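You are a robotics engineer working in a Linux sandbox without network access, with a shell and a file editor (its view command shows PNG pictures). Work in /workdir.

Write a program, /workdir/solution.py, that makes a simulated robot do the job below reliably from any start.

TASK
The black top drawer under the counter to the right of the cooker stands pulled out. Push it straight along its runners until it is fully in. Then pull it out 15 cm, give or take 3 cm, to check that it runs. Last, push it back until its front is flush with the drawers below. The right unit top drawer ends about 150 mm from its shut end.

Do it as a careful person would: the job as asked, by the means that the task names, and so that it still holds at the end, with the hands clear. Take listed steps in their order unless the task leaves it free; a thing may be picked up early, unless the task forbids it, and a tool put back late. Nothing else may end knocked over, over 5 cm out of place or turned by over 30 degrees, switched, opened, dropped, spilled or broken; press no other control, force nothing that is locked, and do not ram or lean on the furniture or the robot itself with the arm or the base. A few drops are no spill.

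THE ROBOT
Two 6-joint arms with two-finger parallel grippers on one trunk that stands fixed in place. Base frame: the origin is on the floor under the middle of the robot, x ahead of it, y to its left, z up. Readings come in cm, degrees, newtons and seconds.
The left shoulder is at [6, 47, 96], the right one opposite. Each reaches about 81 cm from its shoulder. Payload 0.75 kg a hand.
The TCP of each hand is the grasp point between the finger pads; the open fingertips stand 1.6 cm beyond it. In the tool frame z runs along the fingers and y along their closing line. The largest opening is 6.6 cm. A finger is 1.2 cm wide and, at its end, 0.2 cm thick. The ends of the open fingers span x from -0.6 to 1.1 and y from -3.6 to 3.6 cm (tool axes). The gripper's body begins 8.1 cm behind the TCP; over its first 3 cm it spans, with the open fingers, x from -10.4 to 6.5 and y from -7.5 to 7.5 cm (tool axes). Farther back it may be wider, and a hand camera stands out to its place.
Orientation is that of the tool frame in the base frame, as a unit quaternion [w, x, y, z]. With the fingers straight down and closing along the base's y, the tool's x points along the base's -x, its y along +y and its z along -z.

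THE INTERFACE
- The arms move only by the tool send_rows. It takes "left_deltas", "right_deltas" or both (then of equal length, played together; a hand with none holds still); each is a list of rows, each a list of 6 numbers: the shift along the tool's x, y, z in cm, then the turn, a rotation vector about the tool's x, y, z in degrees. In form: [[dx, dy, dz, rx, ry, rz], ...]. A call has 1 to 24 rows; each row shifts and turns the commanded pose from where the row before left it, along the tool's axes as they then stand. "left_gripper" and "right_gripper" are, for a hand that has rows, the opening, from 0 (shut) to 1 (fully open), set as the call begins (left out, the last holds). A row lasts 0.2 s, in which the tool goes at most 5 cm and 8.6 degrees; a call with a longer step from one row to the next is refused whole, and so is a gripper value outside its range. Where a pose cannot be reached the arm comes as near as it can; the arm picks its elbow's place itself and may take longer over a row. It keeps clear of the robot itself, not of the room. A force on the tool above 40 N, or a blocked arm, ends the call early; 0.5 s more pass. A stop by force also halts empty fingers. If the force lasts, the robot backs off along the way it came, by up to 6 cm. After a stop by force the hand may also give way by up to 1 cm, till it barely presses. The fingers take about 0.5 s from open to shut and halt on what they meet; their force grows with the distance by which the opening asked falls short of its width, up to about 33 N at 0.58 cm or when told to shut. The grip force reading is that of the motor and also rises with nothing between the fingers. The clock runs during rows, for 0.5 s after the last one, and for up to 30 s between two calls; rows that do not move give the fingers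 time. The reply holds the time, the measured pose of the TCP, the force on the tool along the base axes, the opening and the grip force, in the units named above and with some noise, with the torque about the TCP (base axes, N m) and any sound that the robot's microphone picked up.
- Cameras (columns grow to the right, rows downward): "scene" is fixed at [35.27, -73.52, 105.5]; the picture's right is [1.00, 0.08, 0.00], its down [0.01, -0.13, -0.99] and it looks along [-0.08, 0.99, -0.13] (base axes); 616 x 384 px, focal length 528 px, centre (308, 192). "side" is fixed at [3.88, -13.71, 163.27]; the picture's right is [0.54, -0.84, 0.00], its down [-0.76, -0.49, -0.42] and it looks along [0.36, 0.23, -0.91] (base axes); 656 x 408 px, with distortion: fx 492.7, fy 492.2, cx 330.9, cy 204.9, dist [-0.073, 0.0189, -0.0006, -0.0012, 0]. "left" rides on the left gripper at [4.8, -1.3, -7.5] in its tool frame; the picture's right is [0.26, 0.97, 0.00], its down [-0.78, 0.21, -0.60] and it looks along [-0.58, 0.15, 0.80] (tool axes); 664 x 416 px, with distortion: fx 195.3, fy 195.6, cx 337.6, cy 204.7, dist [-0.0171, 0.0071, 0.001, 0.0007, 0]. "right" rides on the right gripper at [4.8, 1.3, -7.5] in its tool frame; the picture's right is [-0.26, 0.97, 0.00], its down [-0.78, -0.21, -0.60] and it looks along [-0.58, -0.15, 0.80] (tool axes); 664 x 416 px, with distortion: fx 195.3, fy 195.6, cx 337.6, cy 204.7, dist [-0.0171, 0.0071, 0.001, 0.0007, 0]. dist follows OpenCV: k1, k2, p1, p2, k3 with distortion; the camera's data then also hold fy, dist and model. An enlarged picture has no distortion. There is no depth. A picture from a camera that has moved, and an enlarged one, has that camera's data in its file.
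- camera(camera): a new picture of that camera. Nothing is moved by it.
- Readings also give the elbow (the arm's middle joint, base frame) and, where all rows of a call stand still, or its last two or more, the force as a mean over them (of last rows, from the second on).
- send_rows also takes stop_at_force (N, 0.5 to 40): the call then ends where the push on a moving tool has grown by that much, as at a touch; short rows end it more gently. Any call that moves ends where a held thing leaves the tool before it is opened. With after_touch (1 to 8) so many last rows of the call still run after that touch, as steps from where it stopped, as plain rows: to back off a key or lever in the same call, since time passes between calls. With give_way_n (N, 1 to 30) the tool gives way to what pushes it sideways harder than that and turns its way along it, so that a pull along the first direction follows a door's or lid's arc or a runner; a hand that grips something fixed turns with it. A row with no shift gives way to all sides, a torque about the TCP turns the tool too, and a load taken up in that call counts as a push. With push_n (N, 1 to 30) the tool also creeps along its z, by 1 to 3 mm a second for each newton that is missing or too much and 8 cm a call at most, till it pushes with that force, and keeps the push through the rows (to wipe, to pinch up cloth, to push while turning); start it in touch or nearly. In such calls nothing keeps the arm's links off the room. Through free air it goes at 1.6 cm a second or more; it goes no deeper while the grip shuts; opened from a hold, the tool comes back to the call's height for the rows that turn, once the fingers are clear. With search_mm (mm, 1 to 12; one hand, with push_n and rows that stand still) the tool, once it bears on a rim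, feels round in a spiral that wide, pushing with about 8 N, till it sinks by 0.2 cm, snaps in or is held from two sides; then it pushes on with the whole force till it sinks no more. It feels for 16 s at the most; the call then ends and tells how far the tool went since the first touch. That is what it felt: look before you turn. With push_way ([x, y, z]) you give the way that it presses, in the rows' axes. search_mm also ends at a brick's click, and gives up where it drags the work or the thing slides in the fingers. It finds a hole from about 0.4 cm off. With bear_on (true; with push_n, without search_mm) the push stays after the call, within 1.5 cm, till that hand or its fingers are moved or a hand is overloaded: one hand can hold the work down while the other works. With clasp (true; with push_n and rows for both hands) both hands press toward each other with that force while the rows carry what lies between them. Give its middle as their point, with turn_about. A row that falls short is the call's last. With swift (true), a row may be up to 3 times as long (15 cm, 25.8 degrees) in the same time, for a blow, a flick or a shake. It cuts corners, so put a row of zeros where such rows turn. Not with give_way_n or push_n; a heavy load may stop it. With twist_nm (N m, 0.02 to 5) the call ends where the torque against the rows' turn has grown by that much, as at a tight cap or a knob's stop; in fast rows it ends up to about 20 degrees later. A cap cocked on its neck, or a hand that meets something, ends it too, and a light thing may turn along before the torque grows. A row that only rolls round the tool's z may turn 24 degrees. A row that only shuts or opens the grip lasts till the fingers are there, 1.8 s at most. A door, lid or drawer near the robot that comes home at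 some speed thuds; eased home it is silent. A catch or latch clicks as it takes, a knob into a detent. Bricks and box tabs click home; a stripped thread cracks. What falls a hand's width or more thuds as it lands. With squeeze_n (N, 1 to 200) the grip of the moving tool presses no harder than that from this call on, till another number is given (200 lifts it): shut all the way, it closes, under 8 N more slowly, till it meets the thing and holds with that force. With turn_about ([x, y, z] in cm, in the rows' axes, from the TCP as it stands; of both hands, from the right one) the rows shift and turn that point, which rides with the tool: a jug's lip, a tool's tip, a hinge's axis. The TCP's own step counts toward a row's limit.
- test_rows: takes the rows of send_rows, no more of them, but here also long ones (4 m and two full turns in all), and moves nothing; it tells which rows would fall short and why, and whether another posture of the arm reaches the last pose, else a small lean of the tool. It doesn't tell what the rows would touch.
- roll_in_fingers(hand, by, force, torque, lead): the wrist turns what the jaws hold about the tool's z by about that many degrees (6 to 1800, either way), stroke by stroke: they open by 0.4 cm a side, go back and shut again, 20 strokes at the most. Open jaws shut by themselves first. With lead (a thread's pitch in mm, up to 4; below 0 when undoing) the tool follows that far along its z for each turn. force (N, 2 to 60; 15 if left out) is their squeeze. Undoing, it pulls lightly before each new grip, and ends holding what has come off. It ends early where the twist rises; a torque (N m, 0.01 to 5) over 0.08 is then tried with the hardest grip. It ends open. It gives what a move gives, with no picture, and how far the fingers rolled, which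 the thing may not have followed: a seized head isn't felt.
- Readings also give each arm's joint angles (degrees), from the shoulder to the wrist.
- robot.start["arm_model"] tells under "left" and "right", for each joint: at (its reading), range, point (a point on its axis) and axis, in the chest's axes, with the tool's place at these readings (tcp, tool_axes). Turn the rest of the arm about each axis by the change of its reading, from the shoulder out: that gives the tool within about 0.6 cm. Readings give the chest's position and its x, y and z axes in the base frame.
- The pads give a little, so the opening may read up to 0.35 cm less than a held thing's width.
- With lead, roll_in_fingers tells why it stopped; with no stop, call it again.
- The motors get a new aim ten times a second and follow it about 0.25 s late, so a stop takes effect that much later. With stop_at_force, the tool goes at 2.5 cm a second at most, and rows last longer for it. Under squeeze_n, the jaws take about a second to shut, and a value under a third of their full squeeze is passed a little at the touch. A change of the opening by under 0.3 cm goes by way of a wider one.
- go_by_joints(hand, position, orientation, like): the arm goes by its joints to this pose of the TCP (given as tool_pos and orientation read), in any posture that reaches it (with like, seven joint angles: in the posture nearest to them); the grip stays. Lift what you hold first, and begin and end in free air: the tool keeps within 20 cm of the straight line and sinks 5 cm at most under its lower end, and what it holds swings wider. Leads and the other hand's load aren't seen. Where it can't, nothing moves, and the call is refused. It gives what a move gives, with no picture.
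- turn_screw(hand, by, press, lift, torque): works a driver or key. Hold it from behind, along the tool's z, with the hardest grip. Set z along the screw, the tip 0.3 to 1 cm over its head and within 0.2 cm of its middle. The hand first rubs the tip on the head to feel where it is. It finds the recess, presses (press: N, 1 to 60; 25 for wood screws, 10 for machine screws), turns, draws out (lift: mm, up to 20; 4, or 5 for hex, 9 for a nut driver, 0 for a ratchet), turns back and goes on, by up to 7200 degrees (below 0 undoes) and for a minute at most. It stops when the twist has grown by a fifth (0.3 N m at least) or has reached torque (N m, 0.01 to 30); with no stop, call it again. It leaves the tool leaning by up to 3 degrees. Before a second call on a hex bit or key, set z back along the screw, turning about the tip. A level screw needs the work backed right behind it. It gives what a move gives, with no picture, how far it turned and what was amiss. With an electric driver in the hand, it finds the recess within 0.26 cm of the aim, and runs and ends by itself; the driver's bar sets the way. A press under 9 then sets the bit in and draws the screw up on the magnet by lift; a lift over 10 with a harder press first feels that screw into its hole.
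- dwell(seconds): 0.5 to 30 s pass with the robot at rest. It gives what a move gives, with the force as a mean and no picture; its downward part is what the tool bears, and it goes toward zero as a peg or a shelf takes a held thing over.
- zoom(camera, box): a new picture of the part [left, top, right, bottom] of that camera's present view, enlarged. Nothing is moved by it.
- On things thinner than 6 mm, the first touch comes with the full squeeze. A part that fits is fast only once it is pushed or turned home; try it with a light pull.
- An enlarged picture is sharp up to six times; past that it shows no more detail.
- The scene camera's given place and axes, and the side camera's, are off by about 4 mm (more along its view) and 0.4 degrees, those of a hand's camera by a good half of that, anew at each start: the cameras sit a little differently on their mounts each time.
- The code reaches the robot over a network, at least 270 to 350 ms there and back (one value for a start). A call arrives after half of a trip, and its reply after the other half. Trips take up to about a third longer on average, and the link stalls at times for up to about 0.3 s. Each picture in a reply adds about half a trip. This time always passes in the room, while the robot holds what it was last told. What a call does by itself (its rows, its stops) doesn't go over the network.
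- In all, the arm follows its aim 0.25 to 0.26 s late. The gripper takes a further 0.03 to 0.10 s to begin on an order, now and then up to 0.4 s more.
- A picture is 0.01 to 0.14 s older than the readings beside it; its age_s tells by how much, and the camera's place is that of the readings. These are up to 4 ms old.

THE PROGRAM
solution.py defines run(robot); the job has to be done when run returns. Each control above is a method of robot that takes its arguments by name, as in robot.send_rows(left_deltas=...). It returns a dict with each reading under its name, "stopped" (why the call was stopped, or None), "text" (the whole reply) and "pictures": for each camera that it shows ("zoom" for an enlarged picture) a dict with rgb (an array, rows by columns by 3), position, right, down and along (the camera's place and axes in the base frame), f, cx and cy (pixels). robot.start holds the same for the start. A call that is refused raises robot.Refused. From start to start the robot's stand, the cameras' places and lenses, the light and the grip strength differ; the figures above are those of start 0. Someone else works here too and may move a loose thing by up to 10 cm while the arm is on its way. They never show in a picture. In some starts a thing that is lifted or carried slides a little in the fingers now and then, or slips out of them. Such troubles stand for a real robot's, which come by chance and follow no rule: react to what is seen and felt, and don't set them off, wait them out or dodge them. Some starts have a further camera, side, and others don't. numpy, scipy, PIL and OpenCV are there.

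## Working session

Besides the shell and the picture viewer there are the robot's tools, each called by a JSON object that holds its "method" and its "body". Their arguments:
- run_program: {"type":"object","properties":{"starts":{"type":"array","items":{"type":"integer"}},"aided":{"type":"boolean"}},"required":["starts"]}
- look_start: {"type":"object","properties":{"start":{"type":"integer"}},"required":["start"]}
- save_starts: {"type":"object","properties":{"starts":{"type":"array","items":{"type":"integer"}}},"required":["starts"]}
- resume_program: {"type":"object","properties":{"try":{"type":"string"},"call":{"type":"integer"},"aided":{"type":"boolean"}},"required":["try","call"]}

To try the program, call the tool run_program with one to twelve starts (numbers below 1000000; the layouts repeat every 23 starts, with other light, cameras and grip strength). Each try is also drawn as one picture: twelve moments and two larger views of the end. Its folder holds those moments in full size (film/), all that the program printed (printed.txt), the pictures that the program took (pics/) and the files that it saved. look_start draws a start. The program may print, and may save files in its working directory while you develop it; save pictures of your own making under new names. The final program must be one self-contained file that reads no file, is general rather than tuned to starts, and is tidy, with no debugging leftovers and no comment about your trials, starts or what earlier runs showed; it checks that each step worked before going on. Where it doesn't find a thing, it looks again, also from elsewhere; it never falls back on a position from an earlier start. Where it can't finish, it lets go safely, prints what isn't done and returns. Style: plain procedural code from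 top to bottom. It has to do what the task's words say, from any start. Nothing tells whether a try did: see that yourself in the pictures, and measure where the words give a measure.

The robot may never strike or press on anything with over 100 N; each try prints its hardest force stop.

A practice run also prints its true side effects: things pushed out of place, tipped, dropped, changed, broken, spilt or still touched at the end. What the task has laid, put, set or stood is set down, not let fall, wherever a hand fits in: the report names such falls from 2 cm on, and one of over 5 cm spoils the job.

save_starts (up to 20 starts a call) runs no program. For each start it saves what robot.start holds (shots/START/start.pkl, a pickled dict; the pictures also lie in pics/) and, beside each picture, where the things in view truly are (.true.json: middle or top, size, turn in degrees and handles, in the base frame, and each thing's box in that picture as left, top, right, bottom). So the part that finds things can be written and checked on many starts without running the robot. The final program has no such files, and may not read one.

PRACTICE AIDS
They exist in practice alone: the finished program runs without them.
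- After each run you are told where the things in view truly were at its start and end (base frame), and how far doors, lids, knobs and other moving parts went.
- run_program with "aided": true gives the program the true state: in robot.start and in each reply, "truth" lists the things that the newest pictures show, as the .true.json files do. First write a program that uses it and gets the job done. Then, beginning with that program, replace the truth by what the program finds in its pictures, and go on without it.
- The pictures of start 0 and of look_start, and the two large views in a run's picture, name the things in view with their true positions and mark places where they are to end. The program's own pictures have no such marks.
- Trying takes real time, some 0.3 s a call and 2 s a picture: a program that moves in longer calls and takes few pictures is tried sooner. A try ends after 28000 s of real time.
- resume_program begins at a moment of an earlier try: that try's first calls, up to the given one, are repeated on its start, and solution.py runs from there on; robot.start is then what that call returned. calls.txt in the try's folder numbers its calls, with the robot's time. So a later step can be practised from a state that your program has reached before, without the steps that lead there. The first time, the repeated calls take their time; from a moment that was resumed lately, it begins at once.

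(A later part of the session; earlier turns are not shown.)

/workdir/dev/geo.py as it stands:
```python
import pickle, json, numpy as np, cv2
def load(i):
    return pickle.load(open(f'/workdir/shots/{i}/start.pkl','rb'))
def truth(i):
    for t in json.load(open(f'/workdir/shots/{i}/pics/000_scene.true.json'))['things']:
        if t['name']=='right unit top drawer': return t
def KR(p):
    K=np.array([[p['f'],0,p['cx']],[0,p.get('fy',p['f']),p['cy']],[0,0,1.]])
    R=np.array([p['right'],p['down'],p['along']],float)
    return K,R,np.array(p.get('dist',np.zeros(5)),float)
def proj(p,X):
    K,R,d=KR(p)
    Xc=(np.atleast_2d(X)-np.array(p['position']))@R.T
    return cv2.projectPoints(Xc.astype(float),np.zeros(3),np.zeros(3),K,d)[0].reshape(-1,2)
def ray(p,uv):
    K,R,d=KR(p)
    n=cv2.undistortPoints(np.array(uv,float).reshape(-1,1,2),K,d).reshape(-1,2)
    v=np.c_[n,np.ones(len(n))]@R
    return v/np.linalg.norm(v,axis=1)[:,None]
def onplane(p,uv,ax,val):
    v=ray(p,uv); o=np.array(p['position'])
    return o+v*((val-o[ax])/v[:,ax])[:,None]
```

```bash
cd /workdir; for s in 1 3; do grep -v '^t:' runs/004_start$s/printed.txt | sed -e 's/(the readings are.*one//' -e 's/the force on the tool passed its limit//' -e 's/stop None \[\]//' | cut -c1-210 | grep -v -e '^half' -e '^out' -e 'every row' | head -42; echo; done
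```

```text
park left t 2.7 cmd [ 26.  36. 112.] err [ 0.24 -0.13 -0.02] [-0.34  0.23  0.  ] F [8.9, -6.4, 6.8] open 6.59 0.0 
look0 right t 5.3 cmd [ 17.  -4. 102.] err [ 0.02 -0.5  -0.09] [-0.14 -0.38  0.08] F [-0.6, -17.4, -5.9] open 6.59 0.1 
pre right t 16.8 cmd [26.59 -5.78 88.11] err [ 0.12 -0.35  0.23] [-0.25 -0.8   0.08] F [-5.1, -13.9, 1.7] open 0.0 22.1 
pre right t 17.9 cmd [28.09 -5.78 85.11] err [ 0.11 -0.2   0.32] [-0.16 -0.53  0.05] F [-3.5, -9.9, 4.3] open 0.0 21.6 
push right t 20.7 cmd [33.   -5.78 85.03] err [-0.42 -0.09  0.22] [-0.24 -0.46  0.37] F [-10.0, -14.4, 5.2] open 0.0 21.9 
push right t 23.5 cmd [37.83 -5.78 84.83] err [-0.55  0.09  0.15] [-0.17  0.11  0.69] F [-9.9, -14.2, 5.1] open 0.0 21.4 
push right t 26.3 cmd [42.69 -5.78 84.61] err [-0.45  0.18  0.12] [-0.35  0.09  0.88] F [-10.5, -14.0, 5.7] open 0.0 21.9 
push right t 29.1 cmd [47.67 -5.78 84.57] err [-0.45  0.12  0.11] [-0.22  0.21  0.34] F [-12.9, -14.8, 7.3] open 0.0 22.4 
push right t 31.9 cmd [52.67 -5.78 84.57] err [-0.43  0.28  0.09] [-0.   -0.02  0.17] F [-15.8, -13.4, 6.6] open 0.0 22.1 
push right t 35.1 cmd [57.67 -5.78 84.57] err [-0.63  0.49  0.08] [0.3  0.18 0.28] F [4.1, 5.0, 0.6] open 0.0 21.7 stop stopped in row 10 (right hand): the force on the tool changed by as much as was asked; the
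   now (array([53.6, -5.5, 80.9]), -0.0)
probe right t 37.4 cmd [57.64 -5.29 84.65] err [-0.59  0.05 -0.01] [-0.18  0.27  0.1 ] F [-23.9, -19.8, 7.5] open 0.0 21.4 
probe right t 39.1 cmd [58.24 -5.29 84.65] err [-1.48  0.61 -0.44] [0.06 0.82 0.59] F [0.4, 4.3, -1.6] open 1.33 0.1 stop stopped in row 4 (right hand):  at 40 N  []
probe right t 41.6 cmd [58.84 -5.29 84.65] err [-1.83  0.68 -0.27] [-0.17  0.97  0.94] F [1.5, 0.6, 0.4] open 0.0 0.1 stop stopped in row 9 (right hand):  at 40 N  []
   now (array([53.6, -5.5, 80.9]), -0.0)
back right t 43.4 cmd [50.84 -5.29 86.65] err [ 0.16 -0.16 -1.18] [-0.92  0.99 -0.01] F [11.5, 14.3, -8.2] open 0.0 0.1 
shut right t 45.3 cmd [ 37.22 -13.5   92.37] err [ 0.28  0.13 -0.31] [-0.45 -0.24  0.12] F [8.1, 11.8, -4.4] open 6.59 0.0 
shut right t 47.2 cmd [ 37.22 -22.5   92.37] err [-0.01  0.21 -0.01] [-0.33 -0.4  -0.11] F [6.0, 11.1, -4.3] open 6.59 0.1 
shut right t 49.3 cmd [ 44.59 -19.5   87.21] err [-0.23 -0.19  0.6 ] [ 0.15 -0.48 -0.14] F [-10.1, -8.0, 3.7] open 6.59 0.1 
shut right t 51.1 cmd [ 44.59 -11.5   87.21] err [-0.04 -0.3   0.58] [ 0.15 -0.41  0.05] F [-8.0, -10.7, 3.8] open 6.59 0.1 
pregrip right t 52.9 cmd [49.57 -6.37 83.72] err [-0.15 -0.21  0.68] [-0.16 -0.61 -0.04] F [-9.9, -11.7, 4.3] open 4.02 0.1 
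grip right t 55.7 cmd [53.92 -5.43 80.67] err [-0.05 -0.05  0.73] [ 0.01 -0.48 -0.21] F [-11.9, -13.4, 6.4] open 4.02 0.1 
close right t 57.3 cmd [53.92 -5.43 80.67] err [-0.01  0.    0.65] [ 0.69 -0.3  -0.67] F [-12.5, -13.2, 6.8] open 1.29 27.5 
close right t 58.3 cmd [53.92 -5.43 80.67] err [-0.    0.    0.64] [ 0.81 -0.26 -0.69] F [-13.2, -11.7, 7.9] open 1.29 27.7 
   now (array([53.6, -5.5, 80.9]), -0.0)
pull right t 64.3 cmd [38.92 -5.43 80.67] err [1.22 0.01 0.72] [ 1.07 -1.33 -1.3 ] F [12.3, 10.9, -0.4] open 1.25 28.2 
   now (array([39.6, -5.5, 80.9]), 14.0)
open right t 66.4 cmd [38.92 -5.43 80.67] err [0.56 0.18 0.5 ] [ 0.31 -1.06 -0.57] F [3.2, 6.7, -0.4] open 3.98 0.0 
off right t 68.4 cmd [34.57 -6.37 83.72] err [ 0.32  0.03 -0.7 ] [-0.81 -0.25 -0.25] F [5.7, 12.6, -9.6] open 3.98 0.1 
   now [39.6 -5.5 80.9] 14.02
pre right t 78.3 cmd [37.3  -5.78 87.79] err [-0.08 -0.16  0.64] [-0.3  -0.65 -0.26] F [-6.3, -12.8, 2.4] open 0.0 21.4 
pre right t 79.5 cmd [38.8  -5.78 84.79] err [ 0.07 -0.02  0.77] [-0.42 -0.47 -0.39] F [-7.0, -12.0, 4.1] open 0.0 21.3 
push right t 82.2 cmd [43.67 -5.78 84.57] err [-0.32  0.12  0.52] [-0.05 -0.01 -0.06] F [-10.3, -15.2, 6.6] open 0.0 21.4 
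push right t 85.0 cmd [48.67 -5.78 84.57] err [-0.36  0.19  0.51] [ 0.18 -0.13 -0.12] F [-14.2, -14.1, 6.0] open 0.0 21.7 
push right t 87.8 cmd [53.67 -5.78 84.57] err [-0.46  0.29  0.48] [ 0.12 -0.12  0.14] F [-16.3, -14.1, 5.2] open 0.0 21.6 
push right t 90.5 cmd [58.67 -5.78 84.57] err [-1.74  0.64  0.2 ] [0.4  0.14 0.44] F [1.7, 3.2, -1.2] open 0.0 0.0 stop stopped in row 10 (right hand):  at 40 N  ['heard: thud']
   now (array([53.6, -5.5, 80.9]), -0.0)
probe right t 92.8 cmd [57.53 -5.14 84.77] err [-0.52  0.07  0.06] [-0.02  0.22  0.  ] F [-22.7, -17.3, 5.8] open 0.0 0.1 
probe right t 94.6 cmd [58.13 -5.14 84.77] err [-1.12  0.64  0.19] [0.37 0.31 0.45] F [3.5, 4.9, -1.4] open 0.0 0.1 stop stopped in row 4 (right hand):  at 40 N  []
probe right t 97.0 cmd [58.73 -5.14 84.77] err [-1.71  1.06  0.24] [0.36 0.72 0.88] F [2.7, 3.5, -0.8] open 0.0 0.0 stop stopped in row 8 (right hand):  at 40 N  []
   now (array([53.6, -5.5, 80.9]), -0.0)
back right t 98.8 cmd [50.73 -5.14 86.77] err [ 0.17 -0.22 -1.21] [-1.    0.84  0.12] F [11.5, 14.0, -7.7] open 0.0 0.1 

park right t 2.7 cmd [ 26. -36. 112.] err [ 0.26  0.2  -0.2 ] [ 0.23 -0.11 -0.  ] F [7.9, 5.5, 5.1] open 6.6 0.0 
look0 left t 4.9 cmd [ 17.   4. 102.] err [0.04 0.25 0.04] [-0.02  0.2  -0.36] F [0.5, 17.3, -5.3] open 6.6 0.1 
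pre left t 16.5 cmd [26.59  4.78 88.11] err [-0.03  0.29  0.33] [ 0.16 -0.53 -0.05] F [-3.9, 12.4, 2.3] open 0.0 16.5 
pre left t 17.7 cmd [28.09  4.78 85.11] err [0.1  0.15 0.5 ] [ 0.22 -0.28  0.03] F [-3.2, 10.6, 4.5] open 0.0 17.2 
push left t 20.5 cmd [33.    4.78 85.03] err [-0.46  0.    0.29] [ 0.17 -0.11 -0.17] F [-9.9, 14.2, 6.0] open 0.0 16.9 
push left t 23.3 cmd [37.83  4.78 84.83] err [-0.63 -0.15  0.13] [ 0.11  0.33 -0.74] F [-10.3, 13.7, 6.7] open 0.0 16.9 
push left t 26.2 cmd [42.69  4.78 84.61] err [-0.62 -0.26  0.02] [ 0.27  0.4  -0.57] F [-10.9, 13.4, 8.1] open 0.0 16.5 
push left t 29.0 cmd [47.67  4.78 84.57] err [-0.73 -0.29  0.02] [ 0.2   0.48 -0.27] F [-13.1, 12.8, 5.3] open 0.0 17.0 
push left t 31.8 cmd [52.67  4.78 84.57] err [-0.51 -0.38  0.07] [ 0.2   0.15 -0.16] F [-15.3, 13.9, 6.2] open 0.0 17.3 
push left t 34.0 cmd [57.67  4.78 84.57] err [-3.4  -0.69 -0.19] [ 0.03  0.92 -0.43] F [0.1, -1.2, -0.5] open 0.0 0.1 stop stopped in row 7 (left hand):  at 40 N  ['heard: thud']
   now (array([53.6,  4.5, 80.9]), -0.0)
probe left t 36.4 cmd [54.87  4.09 84.38] err [-0.42  0.04  0.11] [0.21 0.22 0.3 ] F [-23.1, 20.3, 4.7] open 0.0 0.0 
probe left t 38.1 cmd [55.47  4.09 84.38] err [-1.06 -0.34  0.14] [-0.16  0.49  0.14] F [-1.8, 2.4, 0.1] open 0.0 0.0 stop stopped in row 4 (left hand):  at 40 N  []
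probe left t 40.3 cmd [56.07  4.09 84.38] err [-1.66 -0.65  0.21] [-0.34  0.8   0.01] F [-1.0, 2.5, -0.3] open 0.0 0.0 stop stopped in row 7 (left hand):  at 40 N  []
   now (array([53.6,  4.5, 80.9]), -0.0)
back left t 42.1 cmd [48.07  4.09 86.38] err [ 0.01  0.25 -1.5 ] [ 1.15  0.56 -0.1 ] F [10.0, -13.5, -9.6] open 0.0 0.2 
shut left t 43.9 cmd [37.22 12.5  92.37] err [ 0.37  0.11 -0.34] [ 0.85 -0.62  0.12] F [5.5, -13.0, -7.0] open 6.55 0.1 
shut left t 45.8 cmd [37.22 21.5  92.37] err [ 0.   -0.02  0.08] [ 0.44 -0.22  0.24] F [6.3, -12.4, -5.8] open 6.55 0.1 
shut left t 47.8 cmd [44.59 18.5  87.21] err [-0.23  0.24  0.95] [-0.39 -0.76  0.04] F [-9.7, 6.6, 4.4] open 6.55 0.0 
shut left t 49.7 cmd [44.59 10.5  87.21] err [0.02 0.39 0.72] [-0.46 -0.68 -0.01] F [-6.7, 12.0, 4.4] open 6.55 0.0 
pregrip left t 51.5 cmd [49.57  5.37 83.72] err [0.04 0.17 0.92] [-0.15 -0.41 -0.05] F [-9.7, 11.7, 4.8] open 3.95 0.1 
grip left t 54.5 cmd [53.92  4.43 80.67] err [-0.43 -0.34  1.05] [-0.58 -0.23  0.08] F [-25.4, 20.2, 12.4] open 3.9 0.1 
close left t 56.2 cmd [53.92  4.43 80.67] err [-0.8  -0.52 -0.11] [ 0.23  0.62 -0.68] F [-16.0, 9.0, 6.1] open 0.82 22.2 
close left t 57.2 cmd [53.92  4.43 80.67] err [-0.79 -0.53 -0.11] [ 0.23  0.62 -0.68] F [-16.2, 10.4, 5.9] open 0.82 21.8 
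   now (array([53.6,  4.5, 80.9]), -0.0)
pull left t 63.3 cmd [38.92  4.43 80.67] err [ 0.27 -0.38 -0.24] [ 0.26 -0.52 -0.84] F [11.5, -18.5, -3.3] open 0.82 22.1 
   now (array([39.7,  4.5, 80.9]), 13.87)
open left t 65.5 cmd [38.92  4.43 80.67] err [ 0.13 -0.   -0.46] [ 0.64 -0.07 -0.12] F [4.2, -10.5, -7.2] open 3.92 0.0 
off left t 67.5 cmd [34.57  5.37 83.72] err [ 0.32  0.14 -0.96] [ 1.01 -0.02  0.06] F [4.8, -13.7, -10.8] open 3.92 0.0 
   now [39.7  4.5 80.9] 13.9
pre left t 77.8 cmd [37.4   4.78 87.79] err [-0.07 -0.06  0.8 ] [-0.07 -0.75 -0.28] F [-5.9, 11.9, 4.3] open 0.0 17.0 
pre left t 79.0 cmd [38.9   4.78 84.79] err [-0.05 -0.04  0.78] [-0.01 -0.75 -0.06] F [-7.3, 12.0, 4.6] open 0.0 17.1 
push left t 81.8 cmd [43.77  4.78 84.57] err [-0.52 -0.35  0.53] [-0.28 -0.06 -0.64] F [-11.5, 11.5, 5.9] open 0.0 17.4 
push left t 84.7 cmd [48.77  4.78 84.57] err [-0.35 -0.4   0.54] [-0.38 -0.35 -0.19] F [-14.3, 13.2, 6.6] open 0.0 16.6 
push left t 87.5 cmd [53.77  4.78 84.57] err [-0.34 -0.47  0.59] [-0.28 -0.47 -0.21] F [-15.9, 15.1, 6.4] open 0.0 16.8 
push left t 89.2 cmd [58.77  4.78 84.57] err [-4.54 -0.8   0.23] [-0.28  0.24 -0.47] F [-1.8, 1.1, -0.4] open 0.0 0.0 stop stopped in row 5 (left hand):  at 40 N  ['heard: thud']
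   now (array([53.6,  4.5, 80.9]), -0.0)
probe left t 91.6 cmd [54.83  3.98 84.8 ] err [-0.39  0.06  0.12] [-0.05  0.13  0.25] F [-22.9, 19.6, 5.3] open 0.0 0.0 
probe left t 93.3 cmd [55.43  3.98 84.8 ] err [-1.05 -0.39  0.23] [-0.37  0.44  0.02] F [3.2, -6.7, -0.8] open 0.0 0.0 stop stopped in row 4 (left hand):  at 40 N  []
probe left t 95.6 cmd [56.03  3.98 84.8 ] err [-1.63 -0.64  0.26] [-0.6   0.7  -0.06] F [3.5, -3.8, 0.0] open 0.0 0.0 stop stopped in row 8 (left hand):  at 40 N  []
   now (array([53.6,  4.5, 80.9]), -0.0)
back left t 97.5 cmd [48.03  3.98 86.8 ] err [ 0.21  0.09 -1.42] [ 1.07  0.9  -0.08] F [10.3, -14.7, -8.4] open 0.0 0.0 
```

View /workdir/runs/004_start1/film.png

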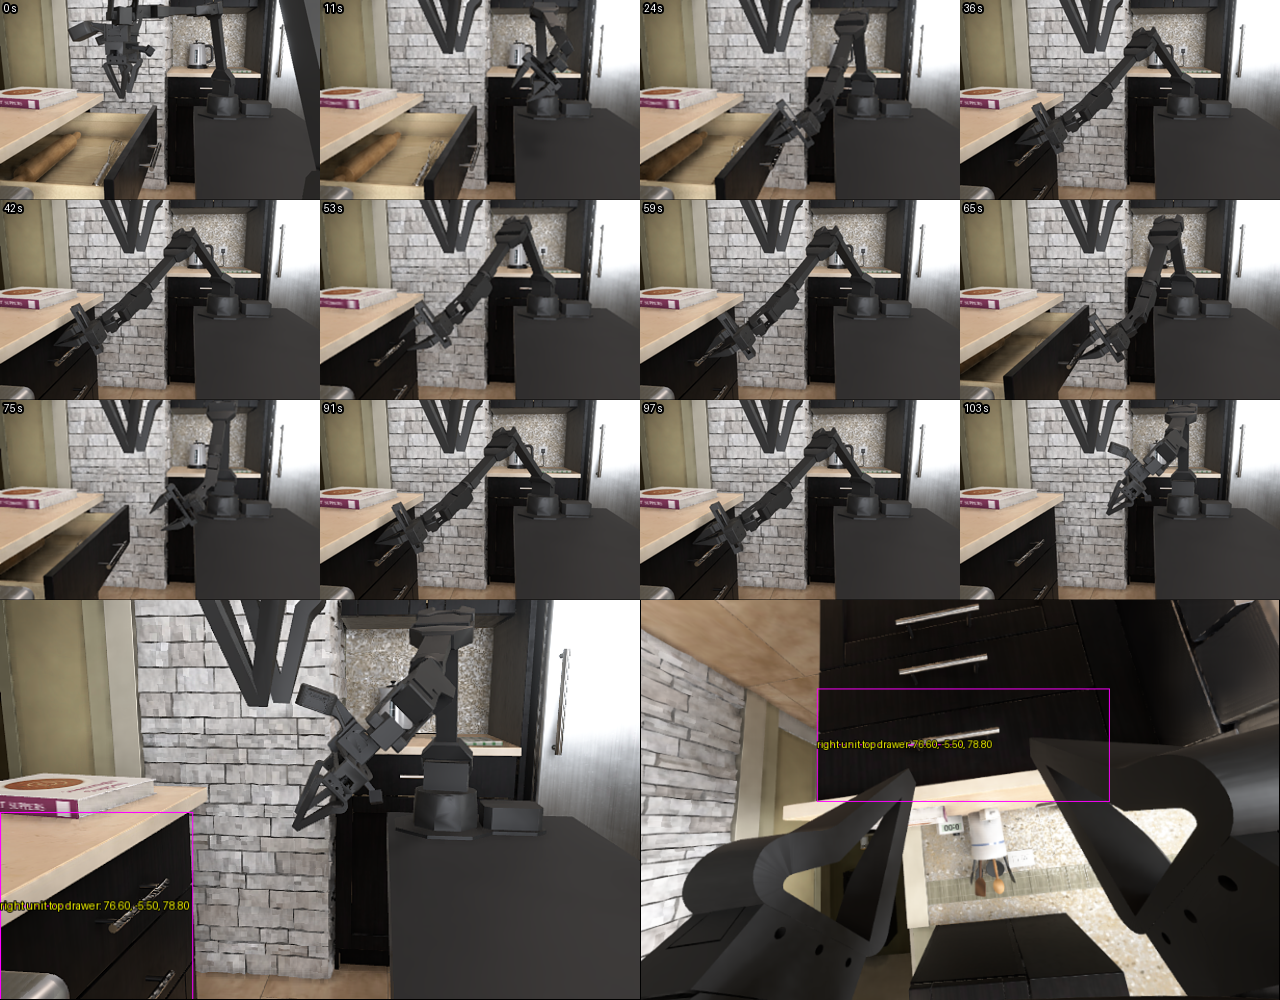

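```bash
cd /workdir; python3 -c "
import sys; sys.path.insert(0,'dev')
from geo import *
log=pickle.load(open('runs/004_start3/log.pkl','rb'))
ims=[]
for tag,cam,r,_ in log:
    if cam!='scene' and tag not in ('half1','half2','closed'):
        p=r['pictures'][cam]; im=p['rgb'].copy()
        H=[t for t in r['truth'] if t['name']=='right unit top drawer'][0]['handles'][0]
        X=np.linspace(np.array(H)-[0,9,0],np.array(H)+[0,9,0],20)
        cv2.polylines(im,[proj(p,X).astype(np.int32)],False,(255,0,0),1)
        cv2.putText(im,tag,(5,20),0,.7,(255,255,0),2)
        ims.append(im)
print(len(ims))
cv2.imwrite('v.png',np.vstack([np.hstack(ims[k:k+3]) for k in range(0,15,3)])[...,::-1])
"
```

```text
15
```

View /workdir/v.png

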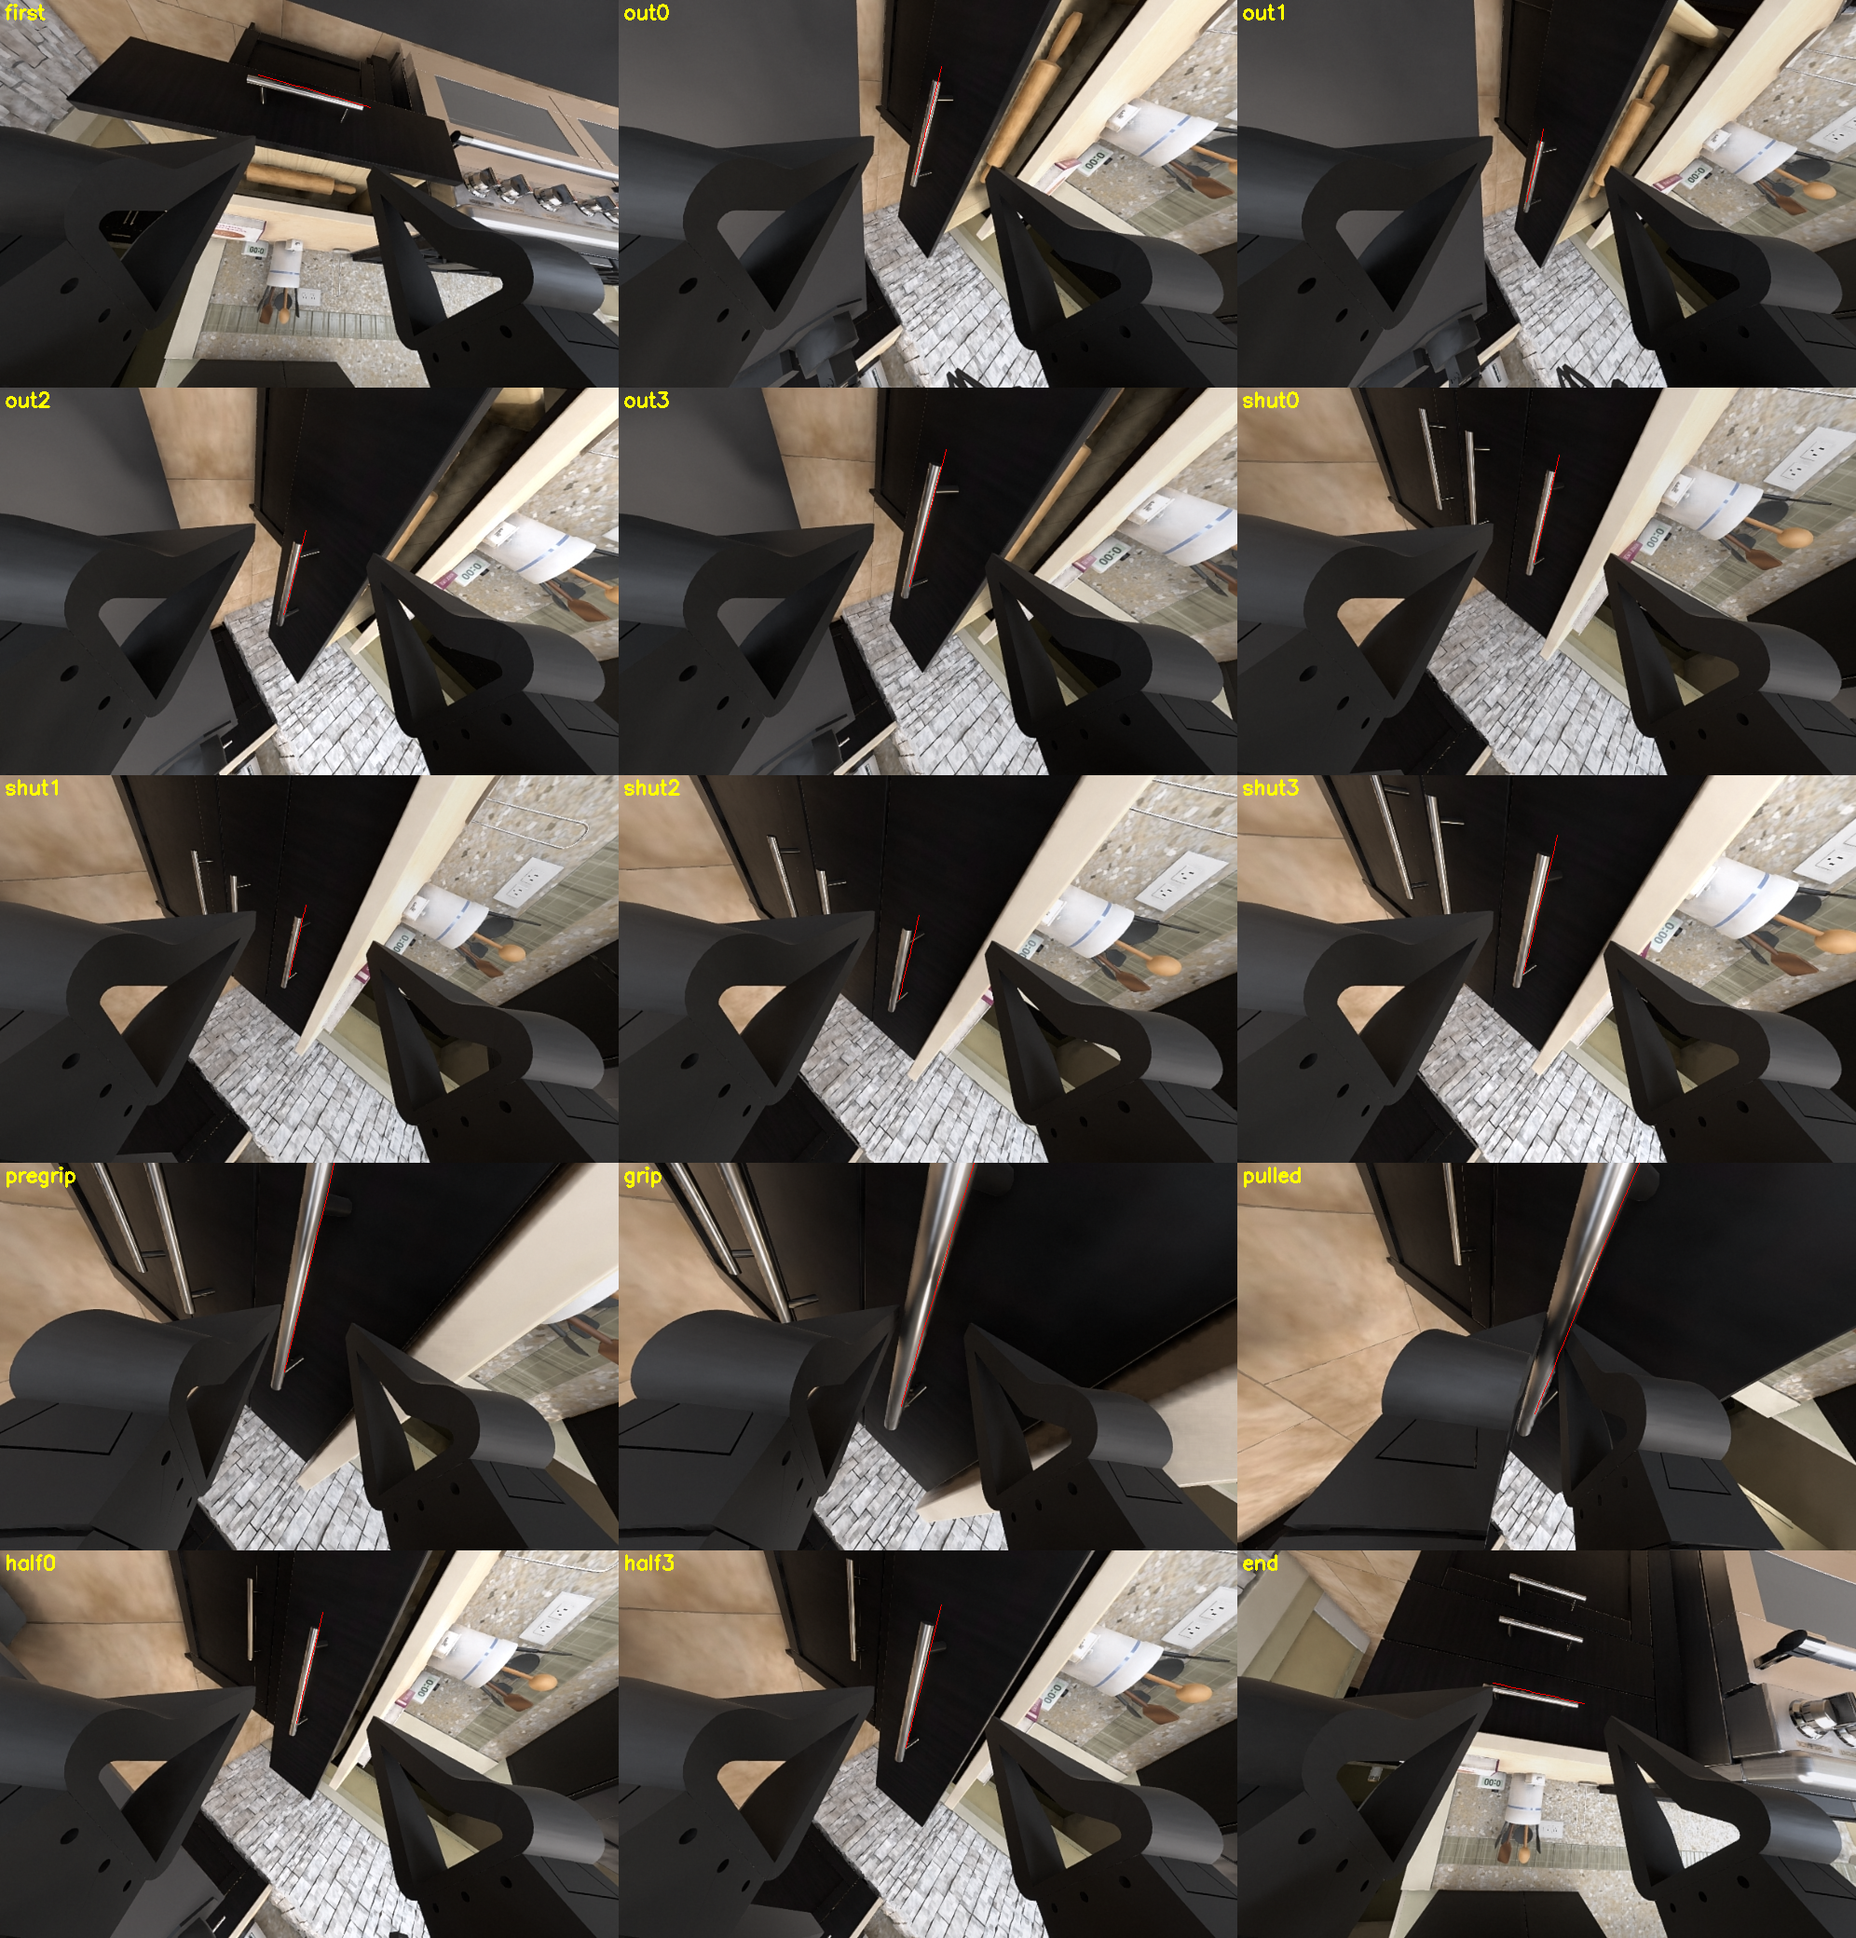

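```bash
cd /workdir; cat > dev/det.py <<'EOF'
import cv2, numpy as np
from scipy.optimize import least_squares
from scipy.spatial.transform import Rotation

BAR_LENGTH = 18.0
BAR_RADIUS = 0.6
SCALE = 260.0
SPAN = 2.2
DIPS = np.radians([-10, 115])

def sight(col, row):
    dip = DIPS[0] + np.asarray(row) / SCALE
    return np.stack([np.cos(dip), SPAN - np.asarray(col) / SCALE, -np.sin(dip)], -1)

def unroll(pic):
    col, row = np.meshgrid(np.arange(2 * SPAN * SCALE), np.arange((DIPS[1] - DIPS[0]) * SCALE))
    ray = sight(col, row) @ np.array([pic["right"], pic["down"], pic["along"]]).T
    depth = np.maximum(ray[..., 2], 0.2)
    a, b = ray[..., 0] / depth, ray[..., 1] / depth
    k1, k2, p1, p2, k3 = pic.get("dist", np.zeros(5))
    rr = a * a + b * b
    gain = 1 + rr * (k1 + rr * (k2 + rr * k3))
    x = pic["cx"] + pic["f"] * (a * gain + 2 * p1 * a * b + p2 * (rr + 2 * a * a))
    y = pic["cy"] + pic.get("fy", pic["f"]) * (b * gain + p1 * (rr + 2 * b * b) + 2 * p2 * a * b)
    grey = np.asarray(pic["rgb"], np.float32).mean(2)
    seen = (ray[..., 2] > 0.2) & (rr < 5) & (x > 1) & (y > 1) & (x < grey.shape[1] - 2) & (y < grey.shape[0] - 2)
    flat = cv2.remap(grey, x.astype(np.float32), y.astype(np.float32), cv2.INTER_LINEAR, borderMode=cv2.BORDER_REPLICATE)
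    return np.where(seen, flat, 255).astype(np.float32), seen

def find_bars(pic, dbg=None):
    flat, seen = unroll(pic)
    flat = cv2.GaussianBlur(flat, (0, 0), 0.8)
    ground = cv2.morphologyEx(flat, cv2.MORPH_OPEN, np.ones((35, 1)))
    ground = cv2.blur(ground, (5, 1))
    bars = []
    for rise in (22, 36, 55):
        mask = ((flat - ground > rise) & (ground < 80) & seen).astype(np.uint8)
        mask = cv2.morphologyEx(mask, cv2.MORPH_CLOSE, np.ones((3, 3)))
        n, labels, stats, _ = cv2.connectedComponentsWithStats(mask)
        for k in range(1, n):
            left, top, w, h, area = stats[k]
            if w < 45 or h > 0.5 * w + 10 or area < 2.5 * w:
                continue
            blob = labels[top:top + h, left:left + w] == k
            upper, lower = blob.argmax(0), h - 1 - blob[::-1].argmax(0)
            cols = np.arange(w)
            thick = lower - upper + 1
            t = np.median(thick)
            even = np.abs(thick - t) <= max(1.5, 0.2 * t)
            if even.mean() < 0.6 or not 9 < w / t < 30:
                continue
            line = np.polyfit(cols[even], (upper + lower)[even] / 2, 1)
            mid = np.polyval(line, cols)
            if abs(line[0]) > 0.25 or np.std(((upper + lower) / 2 - mid)[even]) > 0.6 + 0.08 * t:
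                continue
            band = blob & (np.abs(np.arange(h)[:, None] - mid) <= t / 2)
            full = np.flatnonzero(band.sum(0) >= 0.4 * t)
            ends = np.array([full[0] - 0.5, full[-1] + 0.5])
            c, r = left + ends, top + np.polyval(line, ends)
            u = np.linspace(c[0] - 5, c[1] + 5, 60)
            v = top + np.polyval(line, u - left)
            around = np.r_[np.c_[u, v - t / 2 - 4], np.c_[u, v + t / 2 + 4], [[u[0], v[0]], [u[-1], v[-1]]]]
            at = lambda img, p: img[np.clip(p[:, 1].round().astype(int), 0, img.shape[0] - 1), np.clip(p[:, 0].round().astype(int), 0, img.shape[1] - 1)]
            bright = np.median(flat[top:top + h, left:left + w][band])
            if not at(seen, around).all() or np.percentile(at(flat, around), 75) > 0.55 * bright:
                continue
            if any(abs(b["r"].mean() - r.mean()) < t and abs(b["c"].mean() - c.mean()) < w for b in bars):
                continue
            rays = sight(c, r)
            bars.append(dict(c=c, r=r, t=t, rays=rays / np.linalg.norm(rays, axis=1)[:, None], rise=rise, bright=bright,
                             middle=pic["position"] + rays.mean(0) * BAR_LENGTH * SCALE / (c[1] - c[0]) + BAR_RADIUS * sight(SPAN * SCALE, r.mean())))
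    if dbg is not None:
        dbg.append(flat)
    return bars
EOF
cat > dev/ev1.py <<'EOF'
import sys; sys.path.insert(0,'dev')
from geo import *; from det import *
import time
np.set_printoptions(precision=2,suppress=True,linewidth=200)
for run in sys.argv[1:]:
    log=pickle.load(open(run+'/log.pkl','rb'))
    print(run)
    for tag,cam,r,_ in log:
        if cam=='scene' or tag in('pregrip','grip','closed','pulled'): continue
        p=r['pictures'][cam]
        H=np.array([t for t in r['truth'] if t['name']=='right unit top drawer'][0]['handles'][0])
        t0=time.time(); bars=find_bars(p)
        print(tag,[(b['middle']-H,round(float((b['c'][1]-b['c'][0])/b['t']),1),b['rise']) for b in bars],round(time.time()-t0,2))
EOF
python3 dev/ev1.py runs/004_start1 runs/004_start3
```

```text
runs/004_start1
first [(array([-2.46,  5.4 , 12.35]), 11.9, 22), (array([-2.04, -2.  , -1.2 ]), 15.1, 22)] 0.14
out0 [(array([ 0.82, -3.17, -2.41]), 12.8, 22)] 0.08
out1 [(array([ 1.95, -2.8 , -2.84]), 12.3, 22)] 0.08
out2 [(array([ 3.2 , -1.9 , -2.02]), 13.2, 22), (array([36.2 , -0.24, -3.32]), 9.3, 55)] 0.08
out3 [(array([ 1.71, -2.57, -1.84]), 15.1, 36)] 0.08
shut0 [(array([ 1.8 , -3.88, -1.57]), 12.8, 22)] 0.07
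shut1 [(array([ 3.66, -3.39, -1.  ]), 12.2, 22), (array([  2.37,  -2.93, -16.66]), 13.3, 22), (array([  1.44,  -2.58, -28.42]), 13.9, 22)] 0.08
shut2 [(array([ 3.95, -2.65, -0.48]), 13.1, 22), (array([ 12.84,   3.03, -32.25]), 9.4, 22), (array([  2.41,  -1.48, -28.94]), 16.0, 22)] 0.08
shut3 [] 0.08
half0 [(array([ 1.94, -4.03, -1.92]), 14.9, 36)] 0.08
half1 [(array([ 3.68, -3.58, -1.93]), 11.9, 22), (array([ 15.3 ,  -5.3 , -30.18]), 13.5, 22)] 0.07
half2 [(array([12.28,  8.15,  7.4 ]), 29.0, 22), (array([ 4.21, -2.58, -1.03]), 13.2, 22), (array([ 16.23,  -4.12, -29.19]), 13.6, 22)] 0.09
half3 [(array([19.85, 20.69,  5.9 ]), 22.7, 22)] 0.09
end [(array([-1.75, -3.51, -2.11]), 13.4, 22), (array([ -2.65,  -2.92, -17.75]), 13.1, 22)] 0.1
runs/004_start3
first [(array([ 0.07, -1.44,  0.84]), 15.2, 22)] 0.08
out0 [(array([-1.09, -1.02,  1.05]), 14.8, 22)] 0.07
out1 [(array([-1.3 , -0.54,  1.53]), 15.1, 22)] 0.09
out2 [(array([-1.41, -0.3 ,  0.78]), 15.6, 22), (array([32.73,  2.65, -0.09]), 10.1, 36)] 0.09
out3 [(array([-1.18, -0.83,  0.49]), 16.0, 22), (array([18.48,  3.2 ,  4.  ]), 13.5, 36)] 0.07
shut0 [(array([-1.92, -1.18,  0.56]), 14.1, 22), (array([  1.24,  -2.67, -19.56]), 12.9, 22), (array([ -1.93,  -1.91, -27.33]), 17.2, 22)] 0.07
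shut1 [(array([-2.43, -0.54,  0.61]), 14.1, 22), (array([  1.87,  -4.84, -36.4 ]), 14.0, 22)] 0.07
shut2 [(array([-2.12, -0.45,  0.21]), 14.8, 22), (array([  0.72,  -4.41, -37.35]), 11.9, 22)] 0.07
shut3 [(array([-1.66, -1.04,  0.21]), 15.5, 22), (array([  1.65,  -2.64, -21.89]), 13.3, 22)] 0.08
half0 [(array([-1.82, -1.18,  0.62]), 14.1, 22), (array([ 11.76,  -2.5 , -27.15]), 12.7, 22)] 0.08
half1 [(array([-2.38, -0.39,  1.  ]), 14.2, 22), (array([ 11.27,  -1.9 , -26.85]), 12.7, 22)] 0.08
half2 [(array([-2.13, -0.19,  0.39]), 14.5, 22), (array([ 12.69,  -2.39, -29.96]), 14.0, 22)] 0.07
half3 [(array([-1.59, -1.02,  0.17]), 15.7, 22)] 0.08
end [(array([ 2.45, -0.57, -0.35]), 12.3, 22), (array([ -0.22,  -1.99, -14.48]), 13.2, 22), (array([ -0.15,  -2.46, -26.34]), 14.7, 22)] 0.08
```

```bash
cd /workdir; cat > dev/show.py <<'EOF'
import sys; sys.path.insert(0,'dev')
from geo import *; from det import *
log=pickle.load(open(sys.argv[1]+'/log.pkl','rb'))
ims=[]
for tag,cam,r,_ in log:
    if tag in sys.argv[2:] and cam!='scene':
        p=r['pictures'][cam]; d=[]
        bars=find_bars(p,d)
        im=cv2.cvtColor((255*(d[0]/255)**.7).astype(np.uint8),cv2.COLOR_GRAY2BGR)
        for b in bars:
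            for c,rr in zip(b['c'],b['r']): cv2.line(im,(int(c),int(rr-12)),(int(c),int(rr+12)),(0,0,255),1)
        cv2.putText(im,tag,(500,30),0,.7,(0,0,255),2)
        ims.append(im[:470,250:1144] if cam=='left' else im[:470,:894])
if len(ims)%2: ims.append(ims[0]*0)
cv2.imwrite('v.png',np.vstack([np.hstack(ims[k:k+2]) for k in range(0,len(ims),2)]))
EOF
python3 dev/show.py runs/004_start1 first out0 out3 shut1 shut3 half3
```

```text
(no output)
```

View /workdir/v.png

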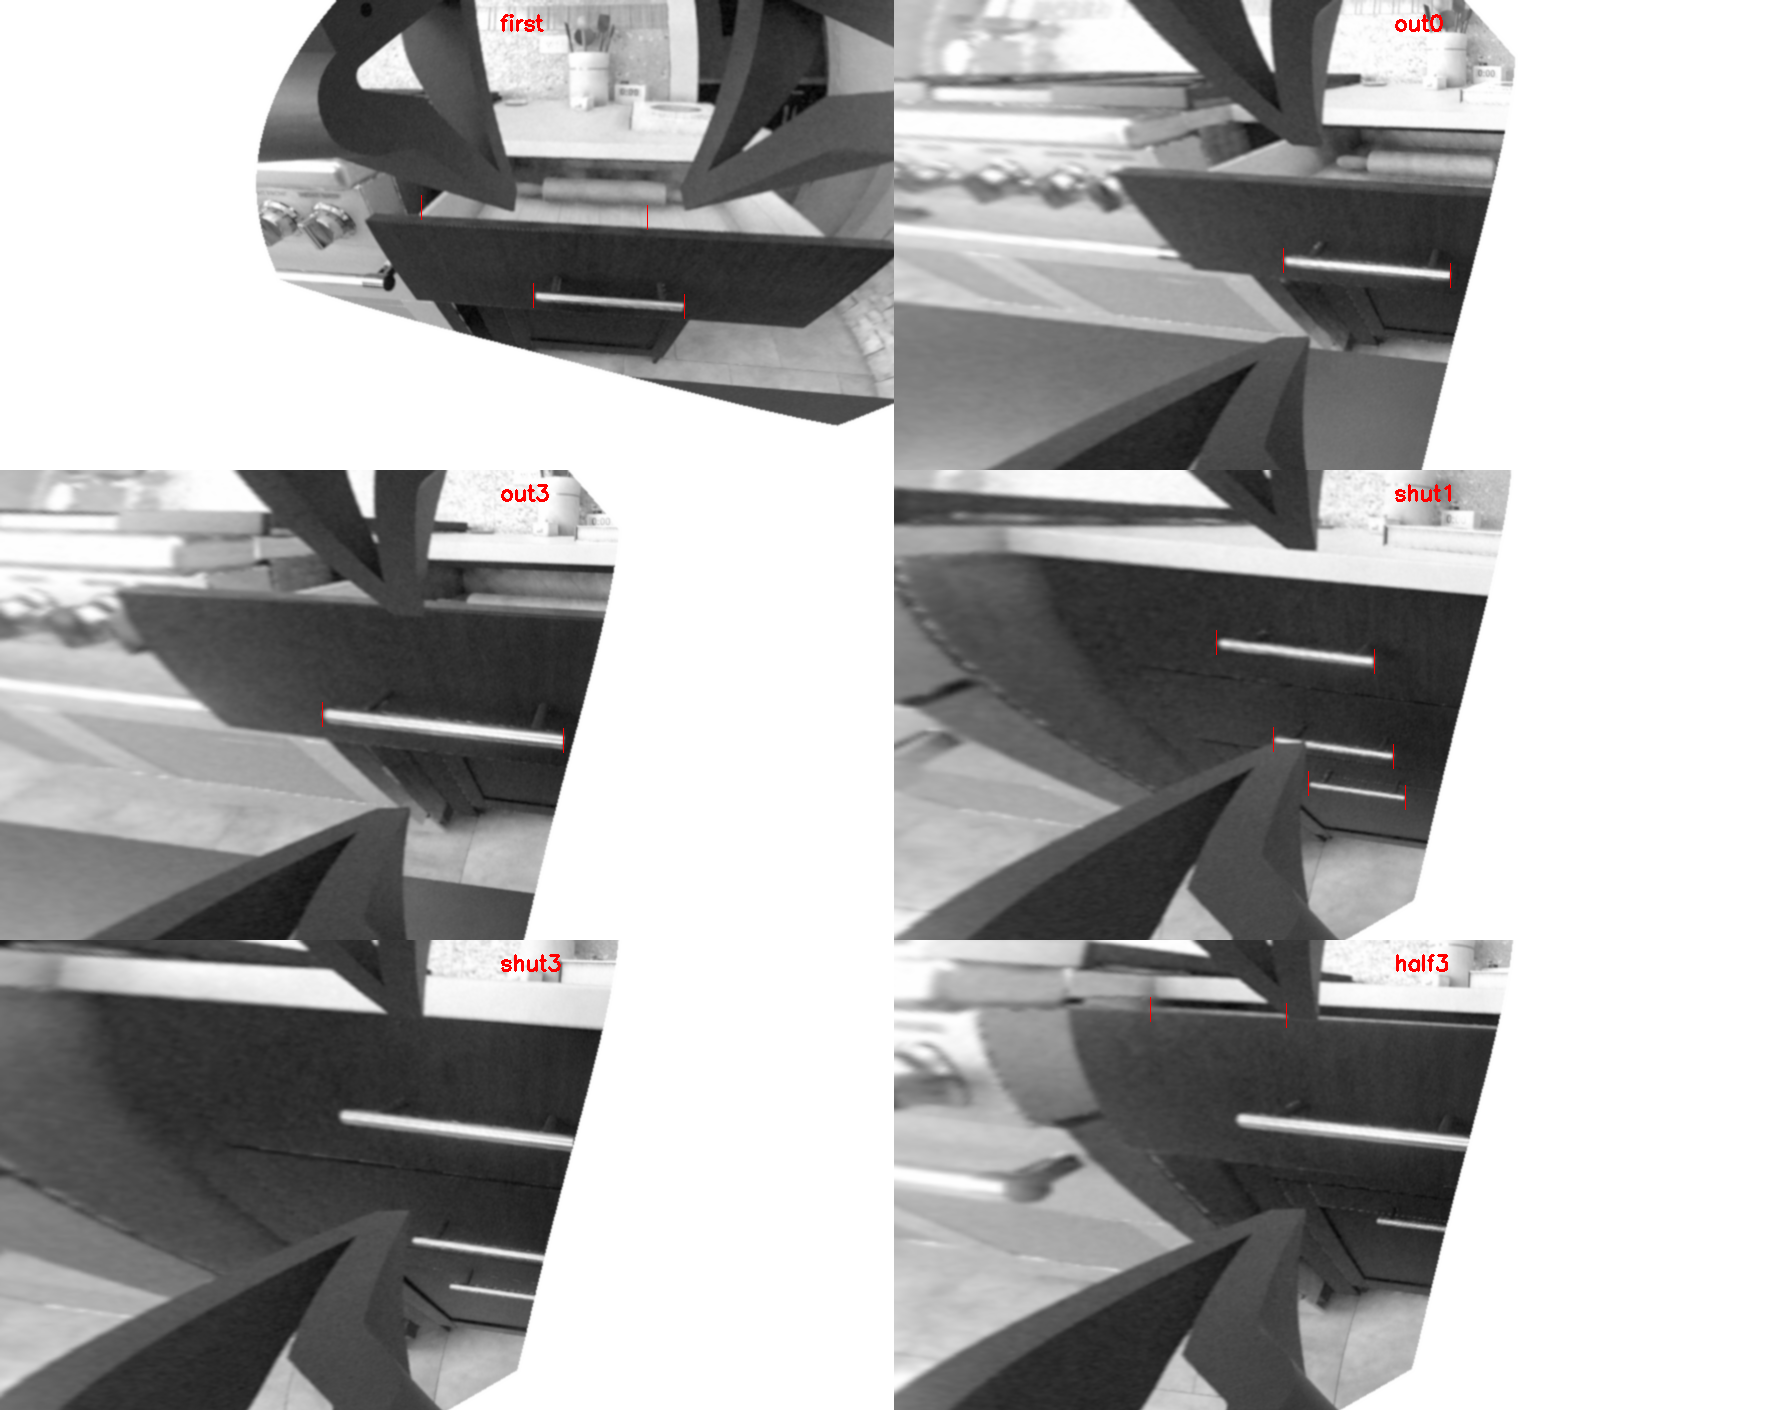

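```bash
cd /workdir; cat > dev/ev2.py <<'EOF'
import sys; sys.path.insert(0,'dev')
from geo import *; from det import *
np.set_printoptions(precision=2,suppress=True,linewidth=200)
def fit(views,guess,freeL=False):
    def res(v):
        E=Rotation.from_rotvec(v[3:6]).as_matrix()
        ax=np.array([-np.sin(v[6]),np.cos(v[6]),0])
        out=[v[3:6]/0.08,[v[6]/0.03,(v[7]-18)/(1 if freeL else 0.01)]]
        for tcp,cam,rays in views:
            c=tcp+E@(cam-tcp)
            d=v[:3]-c; d=d-ax*(d@ax); near=v[:3]-BAR_RADIUS*d/np.linalg.norm(d)
            e=near+np.outer([.5,-.5],ax)*v[7]-c
            out.append(((e/np.linalg.norm(e,axis=1)[:,None]-rays@E.T)/0.005).ravel())
        return np.concatenate(out)
    r=least_squares(res,np.r_[guess,0,0,0,0,18])
    return r.x,np.sqrt(np.mean(r.fun[5:]**2))
for run in sys.argv[1:]:
    log=pickle.load(open(run+'/log.pkl','rb'))
    print(run)
    for st in ('out','shut','half'):
        V=[]
        for tag,cam,r,m in log:
            if cam=='scene' or not tag.startswith(st): continue
            p=r['pictures'][cam]
            H=np.array([t for t in r['truth'] if t['name']=='right unit top drawer'][0]['handles'][0])
            bars=[b for b in find_bars(p) if np.linalg.norm(b['middle']-H)<7]
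            if bars: V.append((np.array(m[cam+'_tool_pos']),np.array(p['position']),bars[0]['rays']))
        for sub in (V,V[:2],V[:3],V[1:],[V[0],V[2]]):
            x,e=fit(sub,H); print(st,len(sub),x[:3]-H,np.degrees(x[3:7]),round(e,2))
        x,e=fit(V,H,True); print('  free',x[:3]-H,np.degrees(x[3:7]),x[7],round(e,2))
EOF
python3 dev/ev2.py runs/004_start1 runs/004_start3
```

```text
runs/004_start1
out 4 [ 2.05 -1.95 -0.13] [-1.49 -8.45  7.22  0.76] 0.68
out 2 [ 0.1  -2.7  -2.42] [-1.38  0.29  4.45 -0.81] 0.43
out 3 [ 2.31 -2.26  0.22] [-1.17 -9.11  5.9  -0.58] 0.57
out 3 [ 2.23 -1.85  0.06] [ -1.8  -10.     7.9    1.38] 0.41
out 2 [ 2.17 -2.2  -0.04] [-1.6  -8.23  6.28 -0.13] 0.42
  free [ 2.23 -1.64 -0.25] [-1.09 -8.44  7.15  0.19] 18.42226731225016 0.63
shut 3 [ 1.92 -2.56  0.55] [-4.42 -6.31  7.55  1.39] 0.46
shut 2 [ 0.46 -2.86 -2.01] [-4.34  1.65  7.06  1.3 ] 0.44
shut 3 [ 1.92 -2.56  0.55] [-4.42 -6.31  7.55  1.39] 0.46
shut 2 [ 1.65 -2.95  0.58] [-3.76 -4.97  6.61 -0.6 ] 0.18
shut 2 [ 2.14 -2.87  1.  ] [-4.06 -7.74  6.3  -0.29] 0.28
  free [ 1.89 -2.62  0.55] [-4.48 -6.29  7.51  1.46] 17.936003878694642 0.46
half 3 [ 2.21 -2.47  0.58] [-2.7  -7.14  7.27  0.92] 0.4
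half 2 [ 1.11 -2.93 -2.  ] [-2.71  0.33  5.94  0.65] 0.32
half 3 [ 2.21 -2.47  0.58] [-2.7  -7.14  7.27  0.92] 0.4
half 2 [ 1.7  -2.83  0.87] [-2.16 -6.79  7.2  -0.58] 0.29
half 2 [ 2.33 -2.73  0.7 ] [-2.79 -7.41  6.29 -0.25] 0.38
  free [ 2.32 -2.25  0.56] [-2.48 -7.21  7.42  0.64] 18.249761402845756 0.37
runs/004_start3
out 4 [-1.21 -0.64 -0.53] [ 2.    3.23  1.   -0.15] 0.27
out 2 [-0.74 -0.71  0.43] [ 1.71  0.06  0.28 -0.43] 0.09
out 3 [-1.29 -0.62 -0.62] [ 2.17  3.48  0.87 -0.22] 0.23
out 3 [-1.2  -0.65 -0.59] [1.95 3.53 1.16 0.01] 0.22
out 2 [-1.2  -0.6  -0.54] [1.98 3.17 1.09 0.03] 0.27
  free [-1.13 -0.83 -0.58] [1.75 3.27 1.   0.11] 18.244187196215552 0.22
shut 4 [-1.19 -0.87 -0.44] [0.76 1.25 1.95 0.23] 0.61
shut 2 [-0.84 -0.82  0.28] [ 0.8  -1.27  1.76 -0.06] 0.53
shut 3 [-1.3  -0.74 -0.7 ] [0.97 2.08 2.2  0.34] 0.47
shut 3 [-1.1  -0.93 -0.34] [ 0.78  0.33  1.66 -0.07] 0.57
shut 2 [-1.48 -0.83 -0.97] [ 1.35  3.1   1.83 -0.2 ] 0.29
  free [-0.92 -1.46 -0.55] [0.01 1.49 1.89 1.45] 18.874795317105377 0.3
half 4 [-1.13 -0.82 -0.73] [ 1.59  1.97  1.74 -0.44] 0.49
half 2 [-0.75 -0.77  0.09] [ 1.74 -0.88  1.46 -0.69] 0.34
half 3 [-1.26 -0.7  -0.96] [ 1.84  2.7   1.87 -0.36] 0.34
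half 3 [-1.09 -0.86 -0.7 ] [ 1.52  1.67  1.64 -0.52] 0.48
half 2 [-1.25 -0.69 -1.01] [ 1.91  2.95  2.03 -0.25] 0.3
  free [-0.91 -1.3  -0.82] [0.96 2.16 1.68 0.56] 18.70284761193546 0.23
```

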